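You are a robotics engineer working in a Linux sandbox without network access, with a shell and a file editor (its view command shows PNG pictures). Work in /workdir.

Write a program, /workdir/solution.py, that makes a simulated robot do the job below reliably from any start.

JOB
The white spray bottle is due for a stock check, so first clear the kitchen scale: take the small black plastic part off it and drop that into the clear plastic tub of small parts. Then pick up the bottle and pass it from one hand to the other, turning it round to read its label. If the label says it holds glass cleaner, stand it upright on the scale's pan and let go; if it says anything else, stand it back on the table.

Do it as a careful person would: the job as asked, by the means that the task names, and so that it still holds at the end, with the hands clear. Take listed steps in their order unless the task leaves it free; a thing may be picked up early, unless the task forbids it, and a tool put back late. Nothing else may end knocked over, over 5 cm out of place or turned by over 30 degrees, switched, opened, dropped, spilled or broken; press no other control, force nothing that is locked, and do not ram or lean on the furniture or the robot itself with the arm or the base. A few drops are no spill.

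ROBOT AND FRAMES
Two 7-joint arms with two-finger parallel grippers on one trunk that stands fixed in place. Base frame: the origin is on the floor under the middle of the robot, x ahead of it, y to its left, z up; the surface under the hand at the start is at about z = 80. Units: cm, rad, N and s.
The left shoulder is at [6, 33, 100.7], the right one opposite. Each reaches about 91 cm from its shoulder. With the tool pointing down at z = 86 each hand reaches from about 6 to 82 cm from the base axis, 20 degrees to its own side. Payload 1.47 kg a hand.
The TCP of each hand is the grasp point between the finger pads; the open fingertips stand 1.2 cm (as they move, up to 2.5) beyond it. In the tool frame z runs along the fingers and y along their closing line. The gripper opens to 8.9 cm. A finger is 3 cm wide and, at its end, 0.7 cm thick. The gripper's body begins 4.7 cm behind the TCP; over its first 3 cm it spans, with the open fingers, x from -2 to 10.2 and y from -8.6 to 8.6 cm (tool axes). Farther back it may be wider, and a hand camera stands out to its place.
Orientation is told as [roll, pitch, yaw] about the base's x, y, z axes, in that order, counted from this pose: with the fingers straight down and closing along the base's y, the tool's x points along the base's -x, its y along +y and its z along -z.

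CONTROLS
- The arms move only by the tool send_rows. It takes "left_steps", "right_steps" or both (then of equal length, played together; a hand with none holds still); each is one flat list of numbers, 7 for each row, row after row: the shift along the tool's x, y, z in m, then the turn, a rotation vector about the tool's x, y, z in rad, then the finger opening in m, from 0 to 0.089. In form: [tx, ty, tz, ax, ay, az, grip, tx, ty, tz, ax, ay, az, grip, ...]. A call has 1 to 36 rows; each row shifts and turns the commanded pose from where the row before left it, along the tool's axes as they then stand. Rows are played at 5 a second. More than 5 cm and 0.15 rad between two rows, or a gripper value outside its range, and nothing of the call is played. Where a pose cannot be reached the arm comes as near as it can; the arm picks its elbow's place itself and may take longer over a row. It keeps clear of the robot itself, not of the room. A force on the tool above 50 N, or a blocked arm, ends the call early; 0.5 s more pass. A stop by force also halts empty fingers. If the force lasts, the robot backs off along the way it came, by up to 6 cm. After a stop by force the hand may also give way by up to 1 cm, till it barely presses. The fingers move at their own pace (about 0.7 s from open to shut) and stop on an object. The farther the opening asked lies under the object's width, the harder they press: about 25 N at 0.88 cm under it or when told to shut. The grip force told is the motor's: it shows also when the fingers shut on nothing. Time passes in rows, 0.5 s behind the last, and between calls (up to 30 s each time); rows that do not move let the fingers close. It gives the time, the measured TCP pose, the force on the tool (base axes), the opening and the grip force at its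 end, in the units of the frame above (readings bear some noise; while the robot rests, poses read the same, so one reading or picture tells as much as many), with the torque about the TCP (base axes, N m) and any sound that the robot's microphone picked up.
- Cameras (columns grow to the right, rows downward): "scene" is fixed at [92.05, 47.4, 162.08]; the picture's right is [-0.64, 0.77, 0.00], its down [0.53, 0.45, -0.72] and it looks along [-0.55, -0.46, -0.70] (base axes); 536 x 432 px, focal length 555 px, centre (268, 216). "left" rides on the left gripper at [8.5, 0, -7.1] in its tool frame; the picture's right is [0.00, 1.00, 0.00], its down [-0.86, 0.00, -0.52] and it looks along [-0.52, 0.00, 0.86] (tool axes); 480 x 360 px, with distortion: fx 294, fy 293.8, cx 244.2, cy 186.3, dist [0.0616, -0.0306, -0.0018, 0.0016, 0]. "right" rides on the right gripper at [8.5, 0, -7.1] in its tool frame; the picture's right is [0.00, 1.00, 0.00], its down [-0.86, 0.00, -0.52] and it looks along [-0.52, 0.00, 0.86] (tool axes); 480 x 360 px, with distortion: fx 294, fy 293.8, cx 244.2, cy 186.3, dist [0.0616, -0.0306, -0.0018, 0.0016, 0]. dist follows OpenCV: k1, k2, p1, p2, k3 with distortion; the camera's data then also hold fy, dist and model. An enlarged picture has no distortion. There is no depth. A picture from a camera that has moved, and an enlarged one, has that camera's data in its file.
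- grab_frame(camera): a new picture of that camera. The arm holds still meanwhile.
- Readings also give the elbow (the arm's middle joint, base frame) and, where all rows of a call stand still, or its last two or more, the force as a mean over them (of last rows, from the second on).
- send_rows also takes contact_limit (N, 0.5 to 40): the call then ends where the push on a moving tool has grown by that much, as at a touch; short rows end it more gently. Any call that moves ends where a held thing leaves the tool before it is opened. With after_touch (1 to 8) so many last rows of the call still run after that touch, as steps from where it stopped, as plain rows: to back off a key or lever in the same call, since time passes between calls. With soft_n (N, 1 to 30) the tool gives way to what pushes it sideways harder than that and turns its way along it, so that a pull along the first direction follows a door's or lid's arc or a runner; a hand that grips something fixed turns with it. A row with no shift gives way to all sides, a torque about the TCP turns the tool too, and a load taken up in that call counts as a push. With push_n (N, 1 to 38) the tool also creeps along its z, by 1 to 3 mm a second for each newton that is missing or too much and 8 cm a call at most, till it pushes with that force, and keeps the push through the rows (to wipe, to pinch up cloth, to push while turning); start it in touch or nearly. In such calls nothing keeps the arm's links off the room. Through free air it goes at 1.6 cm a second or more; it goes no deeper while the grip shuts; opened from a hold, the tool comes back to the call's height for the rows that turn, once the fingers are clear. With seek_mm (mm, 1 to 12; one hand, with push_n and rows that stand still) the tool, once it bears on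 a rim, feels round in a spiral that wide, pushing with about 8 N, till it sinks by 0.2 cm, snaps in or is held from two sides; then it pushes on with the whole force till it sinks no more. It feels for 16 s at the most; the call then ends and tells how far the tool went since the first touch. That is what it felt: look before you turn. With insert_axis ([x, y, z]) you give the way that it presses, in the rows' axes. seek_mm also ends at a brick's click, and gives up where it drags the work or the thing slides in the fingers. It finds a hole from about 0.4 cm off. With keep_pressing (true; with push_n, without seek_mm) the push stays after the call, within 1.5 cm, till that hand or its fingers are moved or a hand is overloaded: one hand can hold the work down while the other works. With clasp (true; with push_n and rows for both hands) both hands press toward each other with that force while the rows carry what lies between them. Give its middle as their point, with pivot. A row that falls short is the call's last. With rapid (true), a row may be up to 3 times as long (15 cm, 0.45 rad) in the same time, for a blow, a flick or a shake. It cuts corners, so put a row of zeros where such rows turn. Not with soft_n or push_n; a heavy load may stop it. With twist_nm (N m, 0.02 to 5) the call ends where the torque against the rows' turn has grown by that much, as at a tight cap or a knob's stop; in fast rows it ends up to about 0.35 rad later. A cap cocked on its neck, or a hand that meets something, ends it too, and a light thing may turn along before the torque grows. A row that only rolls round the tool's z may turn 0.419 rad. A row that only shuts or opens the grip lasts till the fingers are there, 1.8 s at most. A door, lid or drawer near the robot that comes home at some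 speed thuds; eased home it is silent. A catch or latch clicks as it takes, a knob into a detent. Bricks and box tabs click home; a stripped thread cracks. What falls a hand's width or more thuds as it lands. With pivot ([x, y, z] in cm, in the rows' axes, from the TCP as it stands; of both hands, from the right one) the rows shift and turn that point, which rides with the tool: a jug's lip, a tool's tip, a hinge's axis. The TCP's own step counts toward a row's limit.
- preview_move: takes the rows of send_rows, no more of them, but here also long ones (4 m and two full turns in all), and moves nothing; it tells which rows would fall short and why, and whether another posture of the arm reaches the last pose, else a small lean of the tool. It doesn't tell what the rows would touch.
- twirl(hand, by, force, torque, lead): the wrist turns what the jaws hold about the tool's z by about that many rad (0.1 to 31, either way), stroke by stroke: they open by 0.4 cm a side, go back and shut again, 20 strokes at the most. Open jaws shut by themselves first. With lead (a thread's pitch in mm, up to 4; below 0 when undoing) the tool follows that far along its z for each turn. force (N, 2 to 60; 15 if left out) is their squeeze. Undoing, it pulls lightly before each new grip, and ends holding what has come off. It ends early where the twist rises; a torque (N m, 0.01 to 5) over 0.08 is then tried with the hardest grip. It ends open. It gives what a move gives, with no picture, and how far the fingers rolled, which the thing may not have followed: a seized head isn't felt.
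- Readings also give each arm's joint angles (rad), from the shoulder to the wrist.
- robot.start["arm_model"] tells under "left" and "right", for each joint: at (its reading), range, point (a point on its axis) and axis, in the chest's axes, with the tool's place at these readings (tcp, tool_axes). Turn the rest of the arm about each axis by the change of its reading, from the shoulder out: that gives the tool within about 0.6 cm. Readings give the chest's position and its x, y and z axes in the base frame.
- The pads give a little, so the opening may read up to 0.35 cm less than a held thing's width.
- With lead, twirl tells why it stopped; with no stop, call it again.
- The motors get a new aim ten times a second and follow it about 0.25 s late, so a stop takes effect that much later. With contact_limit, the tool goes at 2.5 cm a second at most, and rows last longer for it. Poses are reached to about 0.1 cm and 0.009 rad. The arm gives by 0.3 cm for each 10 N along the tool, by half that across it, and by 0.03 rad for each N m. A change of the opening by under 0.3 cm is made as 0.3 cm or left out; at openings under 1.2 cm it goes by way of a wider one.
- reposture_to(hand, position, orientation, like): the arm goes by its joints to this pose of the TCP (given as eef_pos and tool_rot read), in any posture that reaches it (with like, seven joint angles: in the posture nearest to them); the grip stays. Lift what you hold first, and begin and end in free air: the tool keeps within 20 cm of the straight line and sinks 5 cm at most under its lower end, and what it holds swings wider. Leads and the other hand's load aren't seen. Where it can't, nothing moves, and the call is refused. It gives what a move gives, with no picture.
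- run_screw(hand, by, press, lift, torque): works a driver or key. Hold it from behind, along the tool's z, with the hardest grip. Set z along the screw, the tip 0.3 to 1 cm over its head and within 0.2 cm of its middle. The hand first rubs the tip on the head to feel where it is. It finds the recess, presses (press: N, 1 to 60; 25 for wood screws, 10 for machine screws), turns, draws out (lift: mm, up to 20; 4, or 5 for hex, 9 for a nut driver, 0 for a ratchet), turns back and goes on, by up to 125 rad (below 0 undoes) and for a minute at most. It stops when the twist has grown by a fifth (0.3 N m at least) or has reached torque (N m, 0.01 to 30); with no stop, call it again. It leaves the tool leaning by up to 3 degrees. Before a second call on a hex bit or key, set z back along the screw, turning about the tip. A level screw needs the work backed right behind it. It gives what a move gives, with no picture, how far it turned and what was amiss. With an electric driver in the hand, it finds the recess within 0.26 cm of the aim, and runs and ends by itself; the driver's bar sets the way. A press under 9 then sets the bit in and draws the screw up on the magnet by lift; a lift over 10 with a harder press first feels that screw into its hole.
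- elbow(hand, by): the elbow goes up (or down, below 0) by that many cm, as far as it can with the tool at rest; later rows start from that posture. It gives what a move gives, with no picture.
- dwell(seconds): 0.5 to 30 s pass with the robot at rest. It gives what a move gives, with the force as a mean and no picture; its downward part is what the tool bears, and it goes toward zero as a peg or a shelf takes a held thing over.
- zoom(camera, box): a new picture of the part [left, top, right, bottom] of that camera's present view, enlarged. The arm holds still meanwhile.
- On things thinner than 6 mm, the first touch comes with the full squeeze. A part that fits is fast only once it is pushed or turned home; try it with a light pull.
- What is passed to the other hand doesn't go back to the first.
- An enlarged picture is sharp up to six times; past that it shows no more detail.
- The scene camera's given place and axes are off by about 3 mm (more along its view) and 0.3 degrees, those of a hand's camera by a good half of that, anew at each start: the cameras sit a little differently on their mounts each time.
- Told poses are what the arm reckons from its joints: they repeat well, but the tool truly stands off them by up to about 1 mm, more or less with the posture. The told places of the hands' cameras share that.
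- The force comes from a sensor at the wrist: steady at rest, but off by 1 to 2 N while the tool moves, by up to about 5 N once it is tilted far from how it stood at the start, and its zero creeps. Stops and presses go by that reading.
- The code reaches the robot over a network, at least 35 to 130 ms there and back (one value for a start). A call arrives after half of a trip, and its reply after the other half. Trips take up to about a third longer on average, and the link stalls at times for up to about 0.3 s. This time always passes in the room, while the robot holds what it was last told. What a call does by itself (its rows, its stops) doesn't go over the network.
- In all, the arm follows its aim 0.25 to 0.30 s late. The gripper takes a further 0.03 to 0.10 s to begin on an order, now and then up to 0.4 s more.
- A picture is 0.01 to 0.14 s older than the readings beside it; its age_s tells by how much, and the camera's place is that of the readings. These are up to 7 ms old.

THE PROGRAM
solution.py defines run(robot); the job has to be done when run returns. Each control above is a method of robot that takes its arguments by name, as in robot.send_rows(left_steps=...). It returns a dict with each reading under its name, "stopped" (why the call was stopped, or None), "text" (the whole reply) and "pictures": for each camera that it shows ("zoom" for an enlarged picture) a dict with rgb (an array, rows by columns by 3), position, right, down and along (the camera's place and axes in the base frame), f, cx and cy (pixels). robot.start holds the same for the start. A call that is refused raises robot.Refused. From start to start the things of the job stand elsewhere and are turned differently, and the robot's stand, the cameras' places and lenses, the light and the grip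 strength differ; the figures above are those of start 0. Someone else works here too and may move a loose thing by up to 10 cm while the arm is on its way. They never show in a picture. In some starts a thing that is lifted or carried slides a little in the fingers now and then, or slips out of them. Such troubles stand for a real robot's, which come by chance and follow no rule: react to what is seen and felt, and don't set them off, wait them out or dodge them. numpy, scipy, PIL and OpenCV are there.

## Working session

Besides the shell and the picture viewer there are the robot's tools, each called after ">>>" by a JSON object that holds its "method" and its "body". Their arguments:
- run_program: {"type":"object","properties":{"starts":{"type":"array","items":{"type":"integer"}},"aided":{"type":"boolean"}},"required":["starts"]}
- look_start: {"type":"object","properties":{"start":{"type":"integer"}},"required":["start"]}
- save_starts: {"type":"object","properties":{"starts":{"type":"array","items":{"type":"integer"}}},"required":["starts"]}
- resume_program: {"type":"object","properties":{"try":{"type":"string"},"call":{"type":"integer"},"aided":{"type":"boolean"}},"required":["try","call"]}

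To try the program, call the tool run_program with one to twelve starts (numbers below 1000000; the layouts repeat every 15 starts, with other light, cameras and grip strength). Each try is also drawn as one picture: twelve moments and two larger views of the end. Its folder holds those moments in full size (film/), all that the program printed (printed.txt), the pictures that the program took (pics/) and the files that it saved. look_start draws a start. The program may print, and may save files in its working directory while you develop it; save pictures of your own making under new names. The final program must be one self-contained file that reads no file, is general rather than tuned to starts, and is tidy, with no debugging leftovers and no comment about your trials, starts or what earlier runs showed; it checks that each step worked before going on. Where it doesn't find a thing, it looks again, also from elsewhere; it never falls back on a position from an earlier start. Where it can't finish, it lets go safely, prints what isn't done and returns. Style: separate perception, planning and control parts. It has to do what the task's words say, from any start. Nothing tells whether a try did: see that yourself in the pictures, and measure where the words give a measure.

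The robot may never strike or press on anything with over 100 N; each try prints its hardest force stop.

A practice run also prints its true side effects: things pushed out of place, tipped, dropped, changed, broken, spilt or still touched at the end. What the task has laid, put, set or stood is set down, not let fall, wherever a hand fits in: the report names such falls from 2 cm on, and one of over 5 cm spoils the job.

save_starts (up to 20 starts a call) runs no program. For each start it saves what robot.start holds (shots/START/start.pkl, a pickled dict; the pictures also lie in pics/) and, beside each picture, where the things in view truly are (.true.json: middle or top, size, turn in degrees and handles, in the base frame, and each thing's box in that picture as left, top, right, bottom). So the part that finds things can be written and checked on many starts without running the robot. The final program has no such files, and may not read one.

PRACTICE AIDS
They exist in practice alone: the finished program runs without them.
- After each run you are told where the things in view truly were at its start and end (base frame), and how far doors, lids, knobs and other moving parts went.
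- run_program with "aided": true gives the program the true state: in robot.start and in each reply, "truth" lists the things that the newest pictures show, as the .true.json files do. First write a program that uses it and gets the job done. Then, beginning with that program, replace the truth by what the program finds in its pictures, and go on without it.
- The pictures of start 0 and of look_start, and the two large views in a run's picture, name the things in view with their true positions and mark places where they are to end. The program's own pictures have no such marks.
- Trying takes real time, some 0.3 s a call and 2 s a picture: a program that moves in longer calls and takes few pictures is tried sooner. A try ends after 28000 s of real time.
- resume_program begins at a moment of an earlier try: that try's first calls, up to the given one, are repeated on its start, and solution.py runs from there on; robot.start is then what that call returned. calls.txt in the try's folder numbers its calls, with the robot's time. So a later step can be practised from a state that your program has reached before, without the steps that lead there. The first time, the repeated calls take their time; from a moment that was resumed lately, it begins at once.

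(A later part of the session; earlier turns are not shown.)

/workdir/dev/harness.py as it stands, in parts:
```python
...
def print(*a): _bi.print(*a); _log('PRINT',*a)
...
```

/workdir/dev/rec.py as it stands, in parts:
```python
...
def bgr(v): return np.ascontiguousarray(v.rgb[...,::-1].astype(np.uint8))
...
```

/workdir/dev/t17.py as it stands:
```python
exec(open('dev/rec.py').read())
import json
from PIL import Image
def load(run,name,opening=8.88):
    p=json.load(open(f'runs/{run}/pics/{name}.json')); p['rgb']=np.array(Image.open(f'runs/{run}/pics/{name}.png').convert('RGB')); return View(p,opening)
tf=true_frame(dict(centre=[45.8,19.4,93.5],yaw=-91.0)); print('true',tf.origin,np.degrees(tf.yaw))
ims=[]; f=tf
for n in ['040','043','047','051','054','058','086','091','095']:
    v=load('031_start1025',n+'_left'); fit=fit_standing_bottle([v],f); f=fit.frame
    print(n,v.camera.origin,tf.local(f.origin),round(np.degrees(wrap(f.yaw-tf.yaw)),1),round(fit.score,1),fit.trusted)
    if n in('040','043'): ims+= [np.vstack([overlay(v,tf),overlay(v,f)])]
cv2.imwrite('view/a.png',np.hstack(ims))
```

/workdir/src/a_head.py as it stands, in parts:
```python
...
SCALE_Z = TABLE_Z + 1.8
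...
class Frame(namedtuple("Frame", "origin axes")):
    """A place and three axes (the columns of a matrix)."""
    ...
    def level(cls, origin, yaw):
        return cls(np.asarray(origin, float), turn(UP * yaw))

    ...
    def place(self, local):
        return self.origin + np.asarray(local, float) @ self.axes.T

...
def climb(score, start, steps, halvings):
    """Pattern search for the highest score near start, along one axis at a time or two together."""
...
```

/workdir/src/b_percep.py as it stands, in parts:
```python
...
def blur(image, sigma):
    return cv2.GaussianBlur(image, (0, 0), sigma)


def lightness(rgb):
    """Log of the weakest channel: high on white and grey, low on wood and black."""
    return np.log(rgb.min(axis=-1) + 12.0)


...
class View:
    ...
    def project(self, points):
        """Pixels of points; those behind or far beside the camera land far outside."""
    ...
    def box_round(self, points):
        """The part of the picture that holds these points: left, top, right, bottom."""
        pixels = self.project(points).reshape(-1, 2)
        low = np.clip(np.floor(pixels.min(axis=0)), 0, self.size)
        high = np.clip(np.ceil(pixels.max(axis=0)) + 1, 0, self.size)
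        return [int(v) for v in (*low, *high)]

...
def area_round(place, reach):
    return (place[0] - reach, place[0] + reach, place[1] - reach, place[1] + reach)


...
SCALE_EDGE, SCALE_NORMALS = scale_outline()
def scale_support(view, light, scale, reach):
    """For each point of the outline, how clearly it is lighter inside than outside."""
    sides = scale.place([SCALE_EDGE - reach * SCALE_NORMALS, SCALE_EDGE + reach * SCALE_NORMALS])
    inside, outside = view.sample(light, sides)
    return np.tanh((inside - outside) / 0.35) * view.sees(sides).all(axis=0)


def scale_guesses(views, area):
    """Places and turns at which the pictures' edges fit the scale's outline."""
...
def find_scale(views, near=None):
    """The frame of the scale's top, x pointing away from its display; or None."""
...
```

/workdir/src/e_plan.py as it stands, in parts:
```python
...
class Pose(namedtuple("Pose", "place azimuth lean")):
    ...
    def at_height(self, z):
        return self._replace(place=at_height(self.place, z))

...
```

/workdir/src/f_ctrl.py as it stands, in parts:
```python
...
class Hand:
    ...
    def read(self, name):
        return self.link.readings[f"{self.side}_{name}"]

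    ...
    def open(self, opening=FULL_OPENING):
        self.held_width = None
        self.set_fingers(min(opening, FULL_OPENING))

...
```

>>> {"method": "run_program", "body": {"starts": [2008,2009,2010,2011,2012,2013,2014]}}

```text
start 2008: the program ran to its end; ended at 135 s after 70 calls; force stops 0; side effects: none; picture: runs/033_start2008/film.png
truly, at the start (base frame, cm): swivel housing middle [53.2, -8.0, 82.9], turned 92.0 degrees; plastic tub middle [74.2, 7.3, 82.4], turned -137.0 degrees; spray bottle middle [48.0, 8.4, 93.5], turned -78.0 degrees; kitchen scale pan top [49.8, -10.0, 81.8], turned -90.0 degrees; spray bottle trigger middle [47.3, 12.0, 102.5], turned to -0.0 degrees (shut 0.0, open 20.0); kitchen scale tare button middle [39.4, -15.5, 81.9], slid to -0.0 (shut 0.0, open 0.2); kitchen scale middle [48.0, -10.0, 80.9], turned -90.0 degrees; rechargeable battery middle [60.8, 27.6, 82.8], turned -15.0 degrees; repair form pad middle [62.9, 17.6, 80.3], turned -97.0 degrees; rechargeable battery middle [61.0, 29.8, 82.8], turned -38.0 degrees; rechargeable battery middle [61.1, 31.9, 82.8], turned -61.0 degrees; lamp driver board middle [62.5, -6.0, 80.9], turned -71.0 degrees; radio board middle [63.5, -16.5, 80.9], turned -114.0 degrees; slotted terminal screw middle [62.7, -27.4, 82.8], turned to 0.0 degrees (shut 0.0, open 340.0)
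truly, at the end (base frame, cm): swivel housing middle [75.6, 8.8, 81.5], turned 102.0 degrees; plastic tub middle [74.2, 7.3, 82.4], turned -137.0 degrees; spray bottle middle [49.6, -10.3, 95.3], turned -90.0 degrees; kitchen scale pan top [49.8, -10.0, 81.8], turned -90.0 degrees; terminal block middle [62.5, -29.0, 81.3], turned -97.0 degrees; kitchen scale tare button middle [39.4, -15.5, 81.9], slid to -0.0 (shut 0.0, open 0.2); cleaning brush middle [61.5, -43.0, 81.7], turned -78.0 degrees; kitchen scale middle [48.0, -10.0, 80.9], turned -90.0 degrees; radio board middle [63.5, -16.5, 80.9], turned -114.0 degrees; spray bottle trigger middle [49.6, -6.7, 104.3], turned to -0.0 degrees (shut 0.0, open 20.0); lid middle [71.0, -40.0, 84.7], turned -120.0 degrees; flux jar middle [71.0, -40.0, 82.5], turned -120.0 degrees; cable lug block middle [74.0, -28.0, 81.2], turned -70.0 degrees; lamp driver board middle [62.5, -6.0, 80.9], turned -71.0 degrees; sooted glass fuse middle [69.6, -10.8, 80.3], turned -55.0 degrees; test lead middle [81.3, -46.5, 80.5]
truly, parts that move: spray bottle trigger turns from 0 (shut) to 20 (open) degrees: -0 at the start, -0 to -0 on the way, -0 at the end; kitchen scale tare button slides from 0 (shut) to 2 (open) mm: -0 at the start, -0 to -0 on the way, -0 at the end; slotted terminal screw turns from 0 (shut) to 340 (open) degrees: 0 at the start, 0 to 0 on the way, 0 at the end; cross-head terminal screw turns from 0 (shut) to 340 (open) degrees: 0 at the start, 0 to 0 on the way, 0 at the end; bit case lid turns from 0 (shut) to 150 (open) degrees: -0 at the start, -0 to -0 on the way, -0 at the end; bit case latch turns from 0 (shut) to 75 (open) degrees: 0 at the start, 0 to 0 on the way, 0 at the end; tool pouch lid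 turns from 0 (shut) to 160 (open) degrees: -0 at the start, -0 to -0 on the way, -0 at the end
The black part is in the tub.
The bottle is passed over. Its label says GLASS CLEANER.
The bottle stands on the scale.

start 2009: the program ran to its end; ended at 154 s after 80 calls; force stops 0; side effects: none; picture: runs/033_start2009/film.png
truly, at the start (base frame, cm): swivel housing middle [43.8, -12.7, 82.9], turned 108.0 degrees; plastic tub middle [74.2, 7.3, 82.4], turned -137.0 degrees; spray bottle middle [47.5, 20.2, 93.5], turned 133.0 degrees; kitchen scale pan top [49.8, -10.0, 81.8], turned -90.0 degrees; spray bottle trigger middle [50.0, 17.5, 102.5], turned to -0.0 degrees (shut 0.0, open 20.0); kitchen scale tare button middle [39.4, -15.5, 81.9], slid to -0.0 (shut 0.0, open 0.2); kitchen scale middle [48.0, -10.0, 80.9], turned -90.0 degrees; rechargeable battery middle [60.8, 27.6, 82.8], turned -15.0 degrees
truly, at the end (base frame, cm): swivel housing middle [75.9, 8.7, 81.5], turned 67.0 degrees; plastic tub middle [74.2, 7.3, 82.4], turned -137.0 degrees; spray bottle middle [49.5, -10.4, 95.3], turned -90.0 degrees; kitchen scale pan top [49.8, -10.0, 81.8], turned -90.0 degrees; terminal block middle [62.5, -29.0, 81.3], turned -97.0 degrees; kitchen scale tare button middle [39.4, -15.5, 81.9], slid to -0.0 (shut 0.0, open 0.2); cleaning brush middle [61.5, -43.0, 81.7], turned -78.0 degrees; kitchen scale middle [48.0, -10.0, 80.9], turned -90.0 degrees; radio board middle [63.5, -16.5, 80.9], turned -114.0 degrees; spray bottle trigger middle [49.5, -6.7, 104.3], turned to -0.0 degrees (shut 0.0, open 20.0); lid middle [71.0, -40.0, 84.7], turned -120.0 degrees; stripped cable end middle [73.1, -25.7, 82.0], turned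 -70.0 degrees; flux jar middle [71.0, -40.0, 82.5], turned -120.0 degrees; cable lug block middle [74.0, -28.0, 81.2], turned -70.0 degrees; lamp driver board middle [62.5, -6.0, 80.9], turned -71.0 degrees; sooted glass fuse middle [69.6, -10.8, 80.3], turned -55.0 degrees
truly, parts that move: spray bottle trigger turns from 0 (shut) to 20 (open) degrees: -0 at the start, -0 to -0 on the way, -0 at the end; kitchen scale tare button slides from 0 (shut) to 2 (open) mm: -0 at the start, -0 to -0 on the way, -0 at the end; slotted terminal screw turns from 0 (shut) to 340 (open) degrees: 0 at the start, 0 to 0 on the way, 0 at the end; cross-head terminal screw turns from 0 (shut) to 340 (open) degrees: 0 at the start, 0 to 0 on the way, 0 at the end; bit case lid turns from 0 (shut) to 150 (open) degrees: -0 at the start, -0 to -0 on the way, -0 at the end; pouch zip slides from 0 (shut) to 110 (open) mm: 0 at the start, 0 to 0 on the way, 0 at the end
The black part is not between the fingers; looking again.
The black part is in the tub.
The bottle is passed over. Its label says GLASS CLEANER.
The bottle stands on the scale.

start 2010: the program ran to its end; ended at 157 s after 73 calls; force stops 0; side effects: none; picture: runs/033_start2010/film.png
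truly, at the start (base frame, cm): swivel housing middle [47.7, -18.8, 82.9], turned -74.0 degrees; plastic tub middle [74.2, 2.3, 82.4], turned -137.0 degrees; spray bottle middle [49.8, 29.1, 93.5], turned 121.0 degrees; kitchen scale pan top [49.8, -15.0, 81.8], turned -90.0 degrees; spray bottle trigger middle [51.7, 25.9, 102.5], turned to -0.0 degrees (shut 0.0, open 20.0); kitchen scale tare button middle [39.4, -20.5, 81.9], slid to -0.0 (shut 0.0, open 0.2); kitchen scale middle [48.0, -15.0, 80.9], turned -90.0 degrees; rechargeable battery middle [60.8, 22.6, 82.8], turned -15.0 degrees; rechargeable battery middle [61.0, 24.8, 82.8], turned -38.0 degrees; rechargeable battery middle [61.1, 26.9, 82.8], turned -61.0 degrees; repair form pad middle [62.9, 12.6, 80.3], turned -97.0 degrees; rechargeable battery middle [61.3, 29.1, 82.8], turned -84.0 degrees; battery rack middle [61.2, 28.0, 80.8], turned -94.0 degrees; rechargeable battery middle [61.4, 31.2, 82.8], turned -107.0 degrees; rechargeable battery middle [61.6, 33.3, 82.8], turned -130.0 degrees; slotted terminal screw middle [62.7, -32.4, 82.8], turned to 0.0 degrees (shut 0.0, open 340.0)
truly, at the end (base frame, cm): swivel housing middle [75.9, 3.6, 81.5], turned -47.0 degrees; plastic tub middle [74.3, 2.3, 82.4], turned -137.0 degrees; spray bottle middle [47.9, -14.9, 95.3], turned -90.0 degrees; kitchen scale pan top [49.8, -15.0, 81.8], turned -90.0 degrees; kitchen scale tare button middle [39.4, -20.5, 81.9], slid to -0.0 (shut 0.0, open 0.2); terminal block middle [62.5, -34.0, 81.3], turned -97.0 degrees; kitchen scale middle [48.0, -15.0, 80.9], turned -90.0 degrees; spray bottle trigger middle [48.0, -11.3, 104.3], turned to -0.0 degrees (shut 0.0, open 20.0); cleaning brush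 middle [61.5, -48.0, 81.7], turned -78.0 degrees; radio board middle [63.5, -21.5, 80.9], turned -114.0 degrees; lid middle [71.0, -45.0, 84.7], turned -120.0 degrees; stripped cable end middle [73.1, -30.7, 82.0], turned -70.0 degrees; flux jar middle [71.0, -45.0, 82.5], turned -120.0 degrees; cable lug block middle [74.0, -33.0, 81.2], turned -70.0 degrees; lamp driver board middle [62.5, -11.0, 80.9], turned -71.0 degrees; sooted glass fuse middle [69.6, -15.8, 80.3], turned -55.0 degrees
truly, parts that move: spray bottle trigger turns from 0 (shut) to 20 (open) degrees: -0 at the start, -0 to -0 on the way, -0 at the end; kitchen scale tare button slides from 0 (shut) to 2 (open) mm: -0 at the start, -0 to -0 on the way, -0 at the end; slotted terminal screw turns from 0 (shut) to 340 (open) degrees: 0 at the start, 0 to 0 on the way, 0 at the end; cross-head terminal screw turns from 0 (shut) to 340 (open) degrees: 0 at the start, 0 to 0 on the way, 0 at the end; bit case lid turns from 0 (shut) to 150 (open) degrees: -0 at the start, -0 to -0 on the way, -0 at the end; bit case latch turns from 0 (shut) to 75 (open) degrees: 0 at the start, 0 to 0 on the way, 0 at the end
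The black part is in the tub.
The bottle is passed over. Its label says GLASS CLEANER.
The bottle stands on the scale.

start 2011: the program ran to its end; ended at 139 s after 70 calls; force stops 0; side effects: none; picture: runs/033_start2011/film.png
truly, at the start (base frame, cm): swivel housing middle [53.0, -5.0, 82.9], turned 84.0 degrees; plastic tub middle [74.2, 7.3, 82.4], turned -137.0 degrees; spray bottle middle [41.6, 10.3, 93.5], turned -57.0 degrees; kitchen scale pan top [49.8, -10.0, 81.8], turned -90.0 degrees; spray bottle trigger middle [39.6, 13.4, 102.5], turned to -0.0 degrees (shut 0.0, open 20.0); kitchen scale tare button middle [39.4, -15.5, 81.9], slid to -0.0 (shut 0.0, open 0.2); kitchen scale middle [48.0, -10.0, 80.9], turned -90.0 degrees; slotted terminal screw middle [62.7, -27.4, 82.8], turned to 0.0 degrees (shut 0.0, open 340.0); cross-head terminal screw middle [62.3, -30.6, 82.8], turned to 0.0 degrees (shut 0.0, open 340.0); radio board middle [63.5, -16.5, 80.9], turned -114.0 degrees; terminal block middle [62.5, -29.0, 81.3], turned -97.0 degrees; rechargeable battery middle [60.8, 27.6, 82.8], turned -15.0 degrees; lamp driver board middle [62.5, -6.0, 80.9], turned -71.0 degrees; rechargeable battery middle [61.0, 29.8, 82.8], turned -38.0 degrees; repair form pad middle [62.9, 17.6, 80.3], turned -97.0 degrees
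truly, at the end (base frame, cm): swivel housing middle [76.1, 8.6, 81.5], turned 75.0 degrees; plastic tub middle [74.2, 7.3, 82.4], turned -137.0 degrees; spray bottle middle [50.0, -10.1, 95.3], turned -90.0 degrees; kitchen scale pan top [49.8, -10.0, 81.8], turned -90.0 degrees; terminal block middle [62.5, -29.0, 81.3], turned -97.0 degrees; kitchen scale tare button middle [39.4, -15.5, 81.9], slid to -0.0 (shut 0.0, open 0.2); kitchen scale middle [48.0, -10.0, 80.9], turned -90.0 degrees; cleaning brush middle [61.5, -43.0, 81.7], turned -78.0 degrees; radio board middle [63.5, -16.5, 80.9], turned -114.0 degrees; spray bottle trigger middle [50.0, -6.4, 104.3], turned to -0.0 degrees (shut 0.0, open 20.0); lid middle [71.0, -40.0, 84.7], turned -120.0 degrees; flux jar middle [71.0, -40.0, 82.5], turned -120.0 degrees; cable lug block middle [74.0, -28.0, 81.2], turned -70.0 degrees; lamp driver board middle [62.5, -6.0, 80.9], turned -71.0 degrees; sooted glass fuse middle [69.6, -10.8, 80.3], turned -55.0 degrees; test lead middle [81.3, -46.5, 80.5]
truly, parts that move: spray bottle trigger turns from 0 (shut) to 20 (open) degrees: -0 at the start, -0 to -0 on the way, -0 at the end; kitchen scale tare button slides from 0 (shut) to 2 (open) mm: -0 at the start, -0 to -0 on the way, -0 at the end; slotted terminal screw turns from 0 (shut) to 340 (open) degrees: 0 at the start, 0 to 0 on the way, 0 at the end; cross-head terminal screw turns from 0 (shut) to 340 (open) degrees: 0 at the start, 0 to 0 on the way, 0 at the end; bit case lid turns from 0 (shut) to 150 (open) degrees: -0 at the start, -0 to -0 on the way, -0 at the end; bit case latch turns from 0 (shut) to 75 (open) degrees: 0 at the start, 0 to 0 on the way, 0 at the end
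The black part is in the tub.
The bottle is passed over. Its label says GLASS CLEANER.
The bottle stands on the scale.

start 2012: the program ran to its end; ended at 143 s after 76 calls; force stops 0; side effects: none; picture: runs/033_start2012/film.png
truly, at the start (base frame, cm): swivel housing middle [49.0, -20.9, 82.9], turned -60.0 degrees; plastic tub middle [74.2, 2.3, 82.4], turned -137.0 degrees; spray bottle middle [37.8, 7.9, 93.5], turned -22.0 degrees; kitchen scale pan top [49.8, -15.0, 81.8], turned -90.0 degrees; spray bottle trigger middle [34.4, 9.2, 102.5], turned to -0.0 degrees (shut 0.0, open 20.0); kitchen scale tare button middle [39.4, -20.5, 81.9], slid to -0.0 (shut 0.0, open 0.2); kitchen scale middle [48.0, -15.0, 80.9], turned -90.0 degrees; rechargeable battery middle [60.8, 22.6, 82.8], turned -15.0 degrees; rechargeable battery middle [61.0, 24.8, 82.8], turned -38.0 degrees; repair form pad middle [62.9, 12.6, 80.3], turned -97.0 degrees; rechargeable battery middle [61.1, 26.9, 82.8], turned -61.0 degrees
truly, at the end (base frame, cm): swivel housing middle [75.8, 3.5, 81.5], turned -54.0 degrees; plastic tub middle [74.2, 2.3, 82.4], turned -137.0 degrees; spray bottle middle [49.9, -15.0, 95.3], turned -92.0 degrees; kitchen scale pan top [49.8, -15.0, 81.8], turned -90.0 degrees; terminal block middle [62.5, -34.0, 81.3], turned -97.0 degrees; kitchen scale tare button middle [39.4, -20.5, 81.9], slid to -0.0 (shut 0.0, open 0.2); cleaning brush middle [61.5, -48.0, 81.7], turned -78.0 degrees; kitchen scale middle [48.0, -15.0, 80.9], turned -90.0 degrees; radio board middle [63.5, -21.5, 80.9], turned -114.0 degrees; spray bottle trigger middle [50.0, -11.3, 104.3], turned to -0.0 degrees (shut 0.0, open 20.0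); lid middle [71.0, -45.0, 84.7], turned -120.0 degrees; flux jar middle [71.0, -45.0, 82.5], turned -120.0 degrees; cable lug block middle [74.0, -33.0, 81.2], turned -70.0 degrees; lamp driver board middle [62.5, -11.0, 80.9], turned -71.0 degrees; sooted glass fuse middle [69.6, -15.8, 80.3], turned -55.0 degrees; test lead middle [81.3, -51.5, 80.5]
truly, parts that move: spray bottle trigger turns from 0 (shut) to 20 (open) degrees: -0 at the start, -0 to -0 on the way, -0 at the end; kitchen scale tare button slides from 0 (shut) to 2 (open) mm: -0 at the start, -0 to -0 on the way, -0 at the end; slotted terminal screw turns from 0 (shut) to 340 (open) degrees: 0 at the start, 0 to 0 on the way, 0 at the end; cross-head terminal screw turns from 0 (shut) to 340 (open) degrees: 0 at the start, 0 to 0 on the way, 0 at the end; bit case lid turns from 0 (shut) to 150 (open) degrees: -0 at the start, -0 to -0 on the way, -0 at the end; bit case latch turns from 0 (shut) to 75 (open) degrees: 0 at the start, 0 to 0 on the way, 0 at the end; tool pouch lid turns from 0 (shut) to 160 (open) degrees: -0 at the start, -0 to -0 on the way, -0 at the end
The black part is in the tub.
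The bottle is passed over. Its label says GLASS CLEANER.
The bottle stands on the scale.

start 2013: the program ran to its end; ended at 141 s after 72 calls; force stops 0; side effects: none; picture: runs/033_start2013/film.png
truly, at the start (base frame, cm): swivel housing middle [39.7, -13.6, 82.9], turned -110.0 degrees; plastic tub middle [69.2, 7.3, 82.4], turned -137.0 degrees; spray bottle middle [43.8, 9.1, 93.5], turned 67.0 degrees; kitchen scale pan top [44.8, -10.0, 81.8], turned -90.0 degrees; spray bottle trigger middle [42.4, 5.7, 102.5], turned to -0.0 degrees (shut 0.0, open 20.0); kitchen scale tare button middle [34.4, -15.5, 81.9], slid to -0.0 (shut 0.0, open 0.2); kitchen scale middle [43.0, -10.0, 80.9], turned -90.0 degrees; radio board middle [58.5, -16.5, 80.9], turned -114.0 degrees; lamp driver board middle [57.5, -6.0, 80.9], turned -71.0 degrees; slotted terminal screw middle [57.7, -27.4, 82.8], turned to 0.0 degrees (shut 0.0, open 340.0); cross-head terminal screw middle [57.3, -30.6, 82.8], turned to 0.0 degrees (shut 0.0, open 340.0); rechargeable battery middle [55.8, 27.6, 82.8], turned -15.0 degrees; terminal block middle [57.5, -29.0, 81.3], turned -97.0 degrees; repair form pad middle [57.9, 17.6, 80.3], turned -97.0 degrees; rechargeable battery middle [56.0, 29.8, 82.8], turned -38.0 degrees; sooted glass fuse middle [64.6, -10.8, 80.3], turned -55.0 degrees
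truly, at the end (base frame, cm): swivel housing middle [70.6, 8.1, 81.5], turned -110.0 degrees; plastic tub middle [69.2, 7.3, 82.4], turned -137.0 degrees; spray bottle middle [44.9, -10.0, 95.3], turned -90.0 degrees; kitchen scale pan top [44.8, -10.0, 81.8], turned -90.0 degrees; terminal block middle [57.5, -29.0, 81.3], turned -97.0 degrees; kitchen scale tare button middle [34.4, -15.5, 81.9], slid to -0.0 (shut 0.0, open 0.2); cleaning brush middle [56.5, -43.0, 81.7], turned -78.0 degrees; radio board middle [58.5, -16.5, 80.9], turned -114.0 degrees; kitchen scale middle [43.0, -10.0, 80.9], turned -90.0 degrees; spray bottle trigger middle [44.9, -6.4, 104.3], turned to -0.0 degrees (shut 0.0, open 20.0); lid middle [66.0, -40.0, 84.7], turned -120.0 degrees; stripped cable end middle [68.1, -25.7, 82.0], turned -70.0 degrees; flux jar middle [66.0, -40.0, 82.5], turned -120.0 degrees; cable lug block middle [69.0, -28.0, 81.2], turned -70.0 degrees; lamp driver board middle [57.5, -6.0, 80.9], turned -71.0 degrees; sooted glass fuse middle [64.6, -10.8, 80.3], turned -55.0 degrees
truly, parts that move: spray bottle trigger turns from 0 (shut) to 20 (open) degrees: -0 at the start, -0 to -0 on the way, -0 at the end; kitchen scale tare button slides from 0 (shut) to 2 (open) mm: -0 at the start, -0 to -0 on the way, -0 at the end; slotted terminal screw turns from 0 (shut) to 340 (open) degrees: 0 at the start, 0 to 0 on the way, 0 at the end; cross-head terminal screw turns from 0 (shut) to 340 (open) degrees: 0 at the start, 0 to 0 on the way, 0 at the end; pouch zip slides from 0 (shut) to 110 (open) mm: 0 at the start, 0 to 0 on the way, 0 at the end; bit case lid turns from 0 (shut) to 150 (open) degrees: -0 at the start, -0 to -0 on the way, -0 at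 the end
The black part is in the tub.
The bottle is passed over. Its label says GLASS CLEANER.
The bottle stands on the scale.

start 2014: the program ran to its end; ended at 182 s after 96 calls; force stops 0; side effects: none; picture: runs/033_start2014/film.png
truly, at the start (base frame, cm): swivel housing middle [52.8, -20.2, 82.9], turned 141.0 degrees; plastic tub middle [74.2, 2.3, 82.4], turned -137.0 degrees; spray bottle middle [47.6, 6.8, 93.5], turned -112.0 degrees; kitchen scale pan top [49.8, -15.0, 81.8], turned -90.0 degrees; spray bottle trigger middle [48.9, 10.2, 102.5], turned to -0.0 degrees (shut 0.0, open 20.0); kitchen scale tare button middle [39.4, -20.5, 81.9], slid to -0.0 (shut 0.0, open 0.2); kitchen scale middle [48.0, -15.0, 80.9], turned -90.0 degrees; slotted terminal screw middle [62.7, -32.4, 82.8], turned to 0.0 degrees (shut 0.0, open 340.0); cross-head terminal screw middle [62.3, -35.6, 82.8], turned to 0.0 degrees (shut 0.0, open 340.0); radio board middle [63.5, -21.5, 80.9], turned -114.0 degrees; terminal block middle [62.5, -34.0, 81.3], turned -97.0 degrees; lamp driver board middle [62.5, -11.0, 80.9], turned -71.0 degrees; sooted glass fuse middle [69.6, -15.8, 80.3], turned -55.0 degrees; cleaning brush middle [61.5, -48.0, 81.7], turned -78.0 degrees; stripped cable end middle [73.1, -30.7, 82.0], turned -70.0 degrees; lid middle [71.0, -45.0, 84.7], turned -120.0 degrees
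truly, at the end (base frame, cm): swivel housing middle [75.2, 3.0, 81.5], turned 144.0 degrees; plastic tub middle [74.2, 2.3, 82.4], turned -137.0 degrees; spray bottle middle [51.0, -14.6, 95.3], turned -91.0 degrees; kitchen scale pan top [49.8, -15.0, 81.8], turned -90.0 degrees; terminal block middle [62.5, -34.0, 81.3], turned -97.0 degrees; kitchen scale tare button middle [39.4, -20.5, 81.9], slid to -0.0 (shut 0.0, open 0.2); cleaning brush middle [61.5, -48.0, 81.7], turned -78.0 degrees; radio board middle [63.5, -21.5, 80.9], turned -114.0 degrees; kitchen scale middle [48.0, -15.0, 80.9], turned -90.0 degrees; spray bottle trigger middle [51.0, -10.9, 104.3], turned to -0.0 degrees (shut 0.0, open 20.0); lid middle [71.0, -45.0, 84.7], turned -120.0 degrees; stripped cable end middle [73.1, -30.7, 82.0], turned -70.0 degrees; flux jar middle [71.0, -45.0, 82.5], turned -120.0 degrees; cable lug block middle [74.0, -33.0, 81.2], turned -70.0 degrees; lamp driver board middle [62.5, -11.0, 80.9], turned -71.0 degrees; sooted glass fuse middle [69.6, -15.8, 80.3], turned -55.0 degrees
truly, parts that move: spray bottle trigger turns from 0 (shut) to 20 (open) degrees: -0 at the start, -0 to -0 on the way, -0 at the end; kitchen scale tare button slides from 0 (shut) to 2 (open) mm: -0 at the start, -0 to -0 on the way, -0 at the end; slotted terminal screw turns from 0 (shut) to 340 (open) degrees: 0 at the start, 0 to 0 on the way, 0 at the end; cross-head terminal screw turns from 0 (shut) to 340 (open) degrees: 0 at the start, 0 to 0 on the way, 0 at the end; bit case lid turns from 0 (shut) to 150 (open) degrees: -0 at the start, -0 to -0 on the way, -0 at the end; bit case latch turns from 0 (shut) to 75 (open) degrees: 0 at the start, 0 to 0 on the way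, 0 at the end
The black part is in the tub.
Setback: the bottle slid too far in the fingers.
The bottle is passed over. Its label says GLASS CLEANER.
The bottle stands on the scale.
```

```bash
cd /workdir && cat > dev/t19.py <<'EOF'
exec(open('dev/t17.py').read().split('tf=')[0])
import os
run='033_start2010'; names=sorted(f[:-4] for f in os.listdir(f'runs/{run}/pics') if f.endswith('.png'))[-9:]
near=Frame.level((48,-15,SCALE_Z),0.0); ims=[]
for k in (0,3,6):
    vs=[load(run,n,None if 'scene' in n else (5.6 if 'right' in n and k<6 else 6.0 if 'left' in n else 8.88)) for n in names[k:k+3]]
    s=find_scale(vs,near); print(names[k:k+3],None if s is None else (s.origin,round(np.degrees(s.yaw),1)),[None if (q:=find_scale([v],near)) is None else q.origin[:2] for v in vs])
    if k==3:
        for v in vs:
            im=bgr(v); cv2.polylines(im,[np.int32(v.project((s or near).place(SCALE_EDGE)))[[*np.argsort(np.arctan2(SCALE_EDGE[:,1],SCALE_EDGE[:,0]))]]],True,(0,0,255),1); ims.append(cv2.resize(im,(440,340)))
cv2.imwrite('view/a.png',np.hstack(ims))
EOF
python dev/t19.py
```

```text
['072_left', '073_right', '074_scene'] (array([ 46.1, -14.7,  81.8]), np.float64(0.0)) [array([57.7, -7.1]), None, array([ 46.1, -14.7])]
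['078_left', '079_right', '080_scene'] (array([ 46.1, -14.7,  81.8]), np.float64(0.0)) [array([ 48. , -15.2]), None, array([ 46.1, -14.7])]
['087_left', '088_right', '089_scene'] (array([ 46.5, -15.1,  81.8]), np.float64(1.3)) [array([ 48. , -15.2]), array([ 48.1, -15. ]), array([ 46.1, -14.7])]
```

View /workdir/view/a.png

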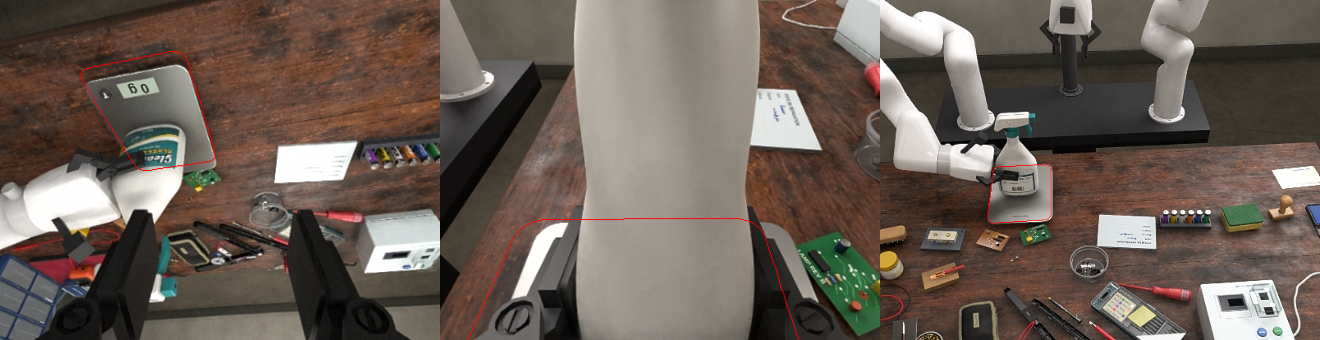

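```bash
cd /workdir && cat > dev/t20.py <<'EOF'
exec(open('dev/t17.py').read().split('tf=')[0])
import os
run='033_start2010'; names=sorted(f[:-4] for f in os.listdir(f'runs/{run}/pics') if f.endswith('.png'))[-9:]
for k in (0,3,6):
    vs=[load(run,n,None if 'scene' in n else (5.6 if 'right' in n and k<6 else 6.0 if 'left' in n else 8.88)) for n in names[k:k+3]]
    lights=[blur(lightness(v.rgb),0.7) for v in vs]
    print([(p[:2],round(float(y),2)) for p,y in scale_guesses(vs,area_round((48,-15),26.0))][:2])
    for x,y in ((46.1,-14.7),(48.0,-15.0)):
        def sc(s,r): return np.array([scale_support(v,l,Frame.level(at_height(s,SCALE_Z),s[2]),r).sum() for v,l in zip(vs,lights)])
        s=(x,y,0.0)
        for r in (0.8,0.3): s,top=climb(lambda q:sc(q,r).sum(),s,(0.4,0.4,0.03),2)
        print('  ',x,s,round(top,1),sc(s,0.3))
EOF
python dev/t20.py
```

```text
[(array([ 47., -15.]), 0.0), (array([57. , -7.5]), 1.66)]
   46.1 [ 46.1 -14.7   0. ] 114.4 [ -4.27   0.   118.64]
   48.0 [ 46.1 -14.7   0. ] 114.4 [ -4.27   0.   118.64]
[(array([ 47., -15.]), 0.0), (array([ 53., -15.]), 0.0)]
   46.1 [ 46.1 -14.7   0. ] 122.3 [23.89  0.81 97.61]
   48.0 [ 46.1 -14.7   0. ] 122.3 [23.89  0.81 97.61]
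[(array([ 47., -15.]), 0.0), (array([ 38.5, -14.5]), 3.05)]
   46.1 [ 46.6  -14.9   -0.02] 173.1 [36.71 60.46 75.9 ]
   48.0 [ 46.5  -15.1    0.02] 181.4 [53.11 57.11 71.21]
```

```bash
cd /workdir && cat > dev/t21.py <<'EOF'
exec(open('dev/t17.py').read().split('tf=')[0])
run='033_start2010'; ims=[]
order=np.argsort(np.arctan2(SCALE_EDGE[:,1],SCALE_EDGE[:,0]))
for n in ('000_scene','074_scene'):
    v=load(run,n,None); print(v.camera.origin, find_scale([v]).origin)
    l,t,r,b=v.box_round(Frame.level((48,-15,SCALE_Z),0).place(SCALE_EDGE*1.35))
    im=cv2.resize(bgr(v)[t:b,l:r],None,fx=4,fy=4,interpolation=cv2.INTER_CUBIC)
    for (x,y),col in (((48,-15),(0,255,0)),((46.1,-14.7),(0,0,255))):
        p=(v.project(Frame.level((x,y,SCALE_Z),0).place(SCALE_EDGE))-(l,t)+0.5)*4
        cv2.polylines(im,[np.int32(p)[order]],True,col,1)
    ims.append(im)
cv2.imwrite('view/a.png',np.hstack(ims))
EOF
python dev/t21.py
```

```text
[137.96   0.49 182.46] [ 46.  -14.7  81.8]
[137.96   0.49 182.46] [ 46.1 -14.7  81.8]
```

View /workdir/view/a.png

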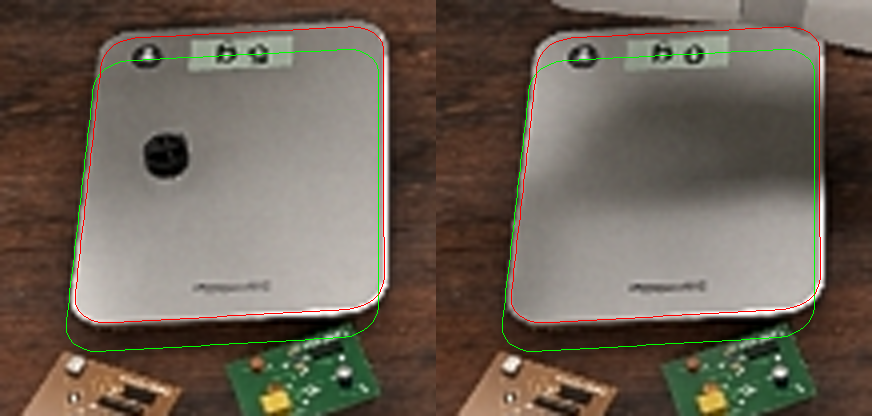

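```bash
cd /workdir && cmp solution.py /tmp/final_v2.py && echo "same as tested" && grep -c -i -E 'harness|pickle|truth' solution.py; wc -l solution.py
```

```text
same as tested
0
2030 solution.py
```

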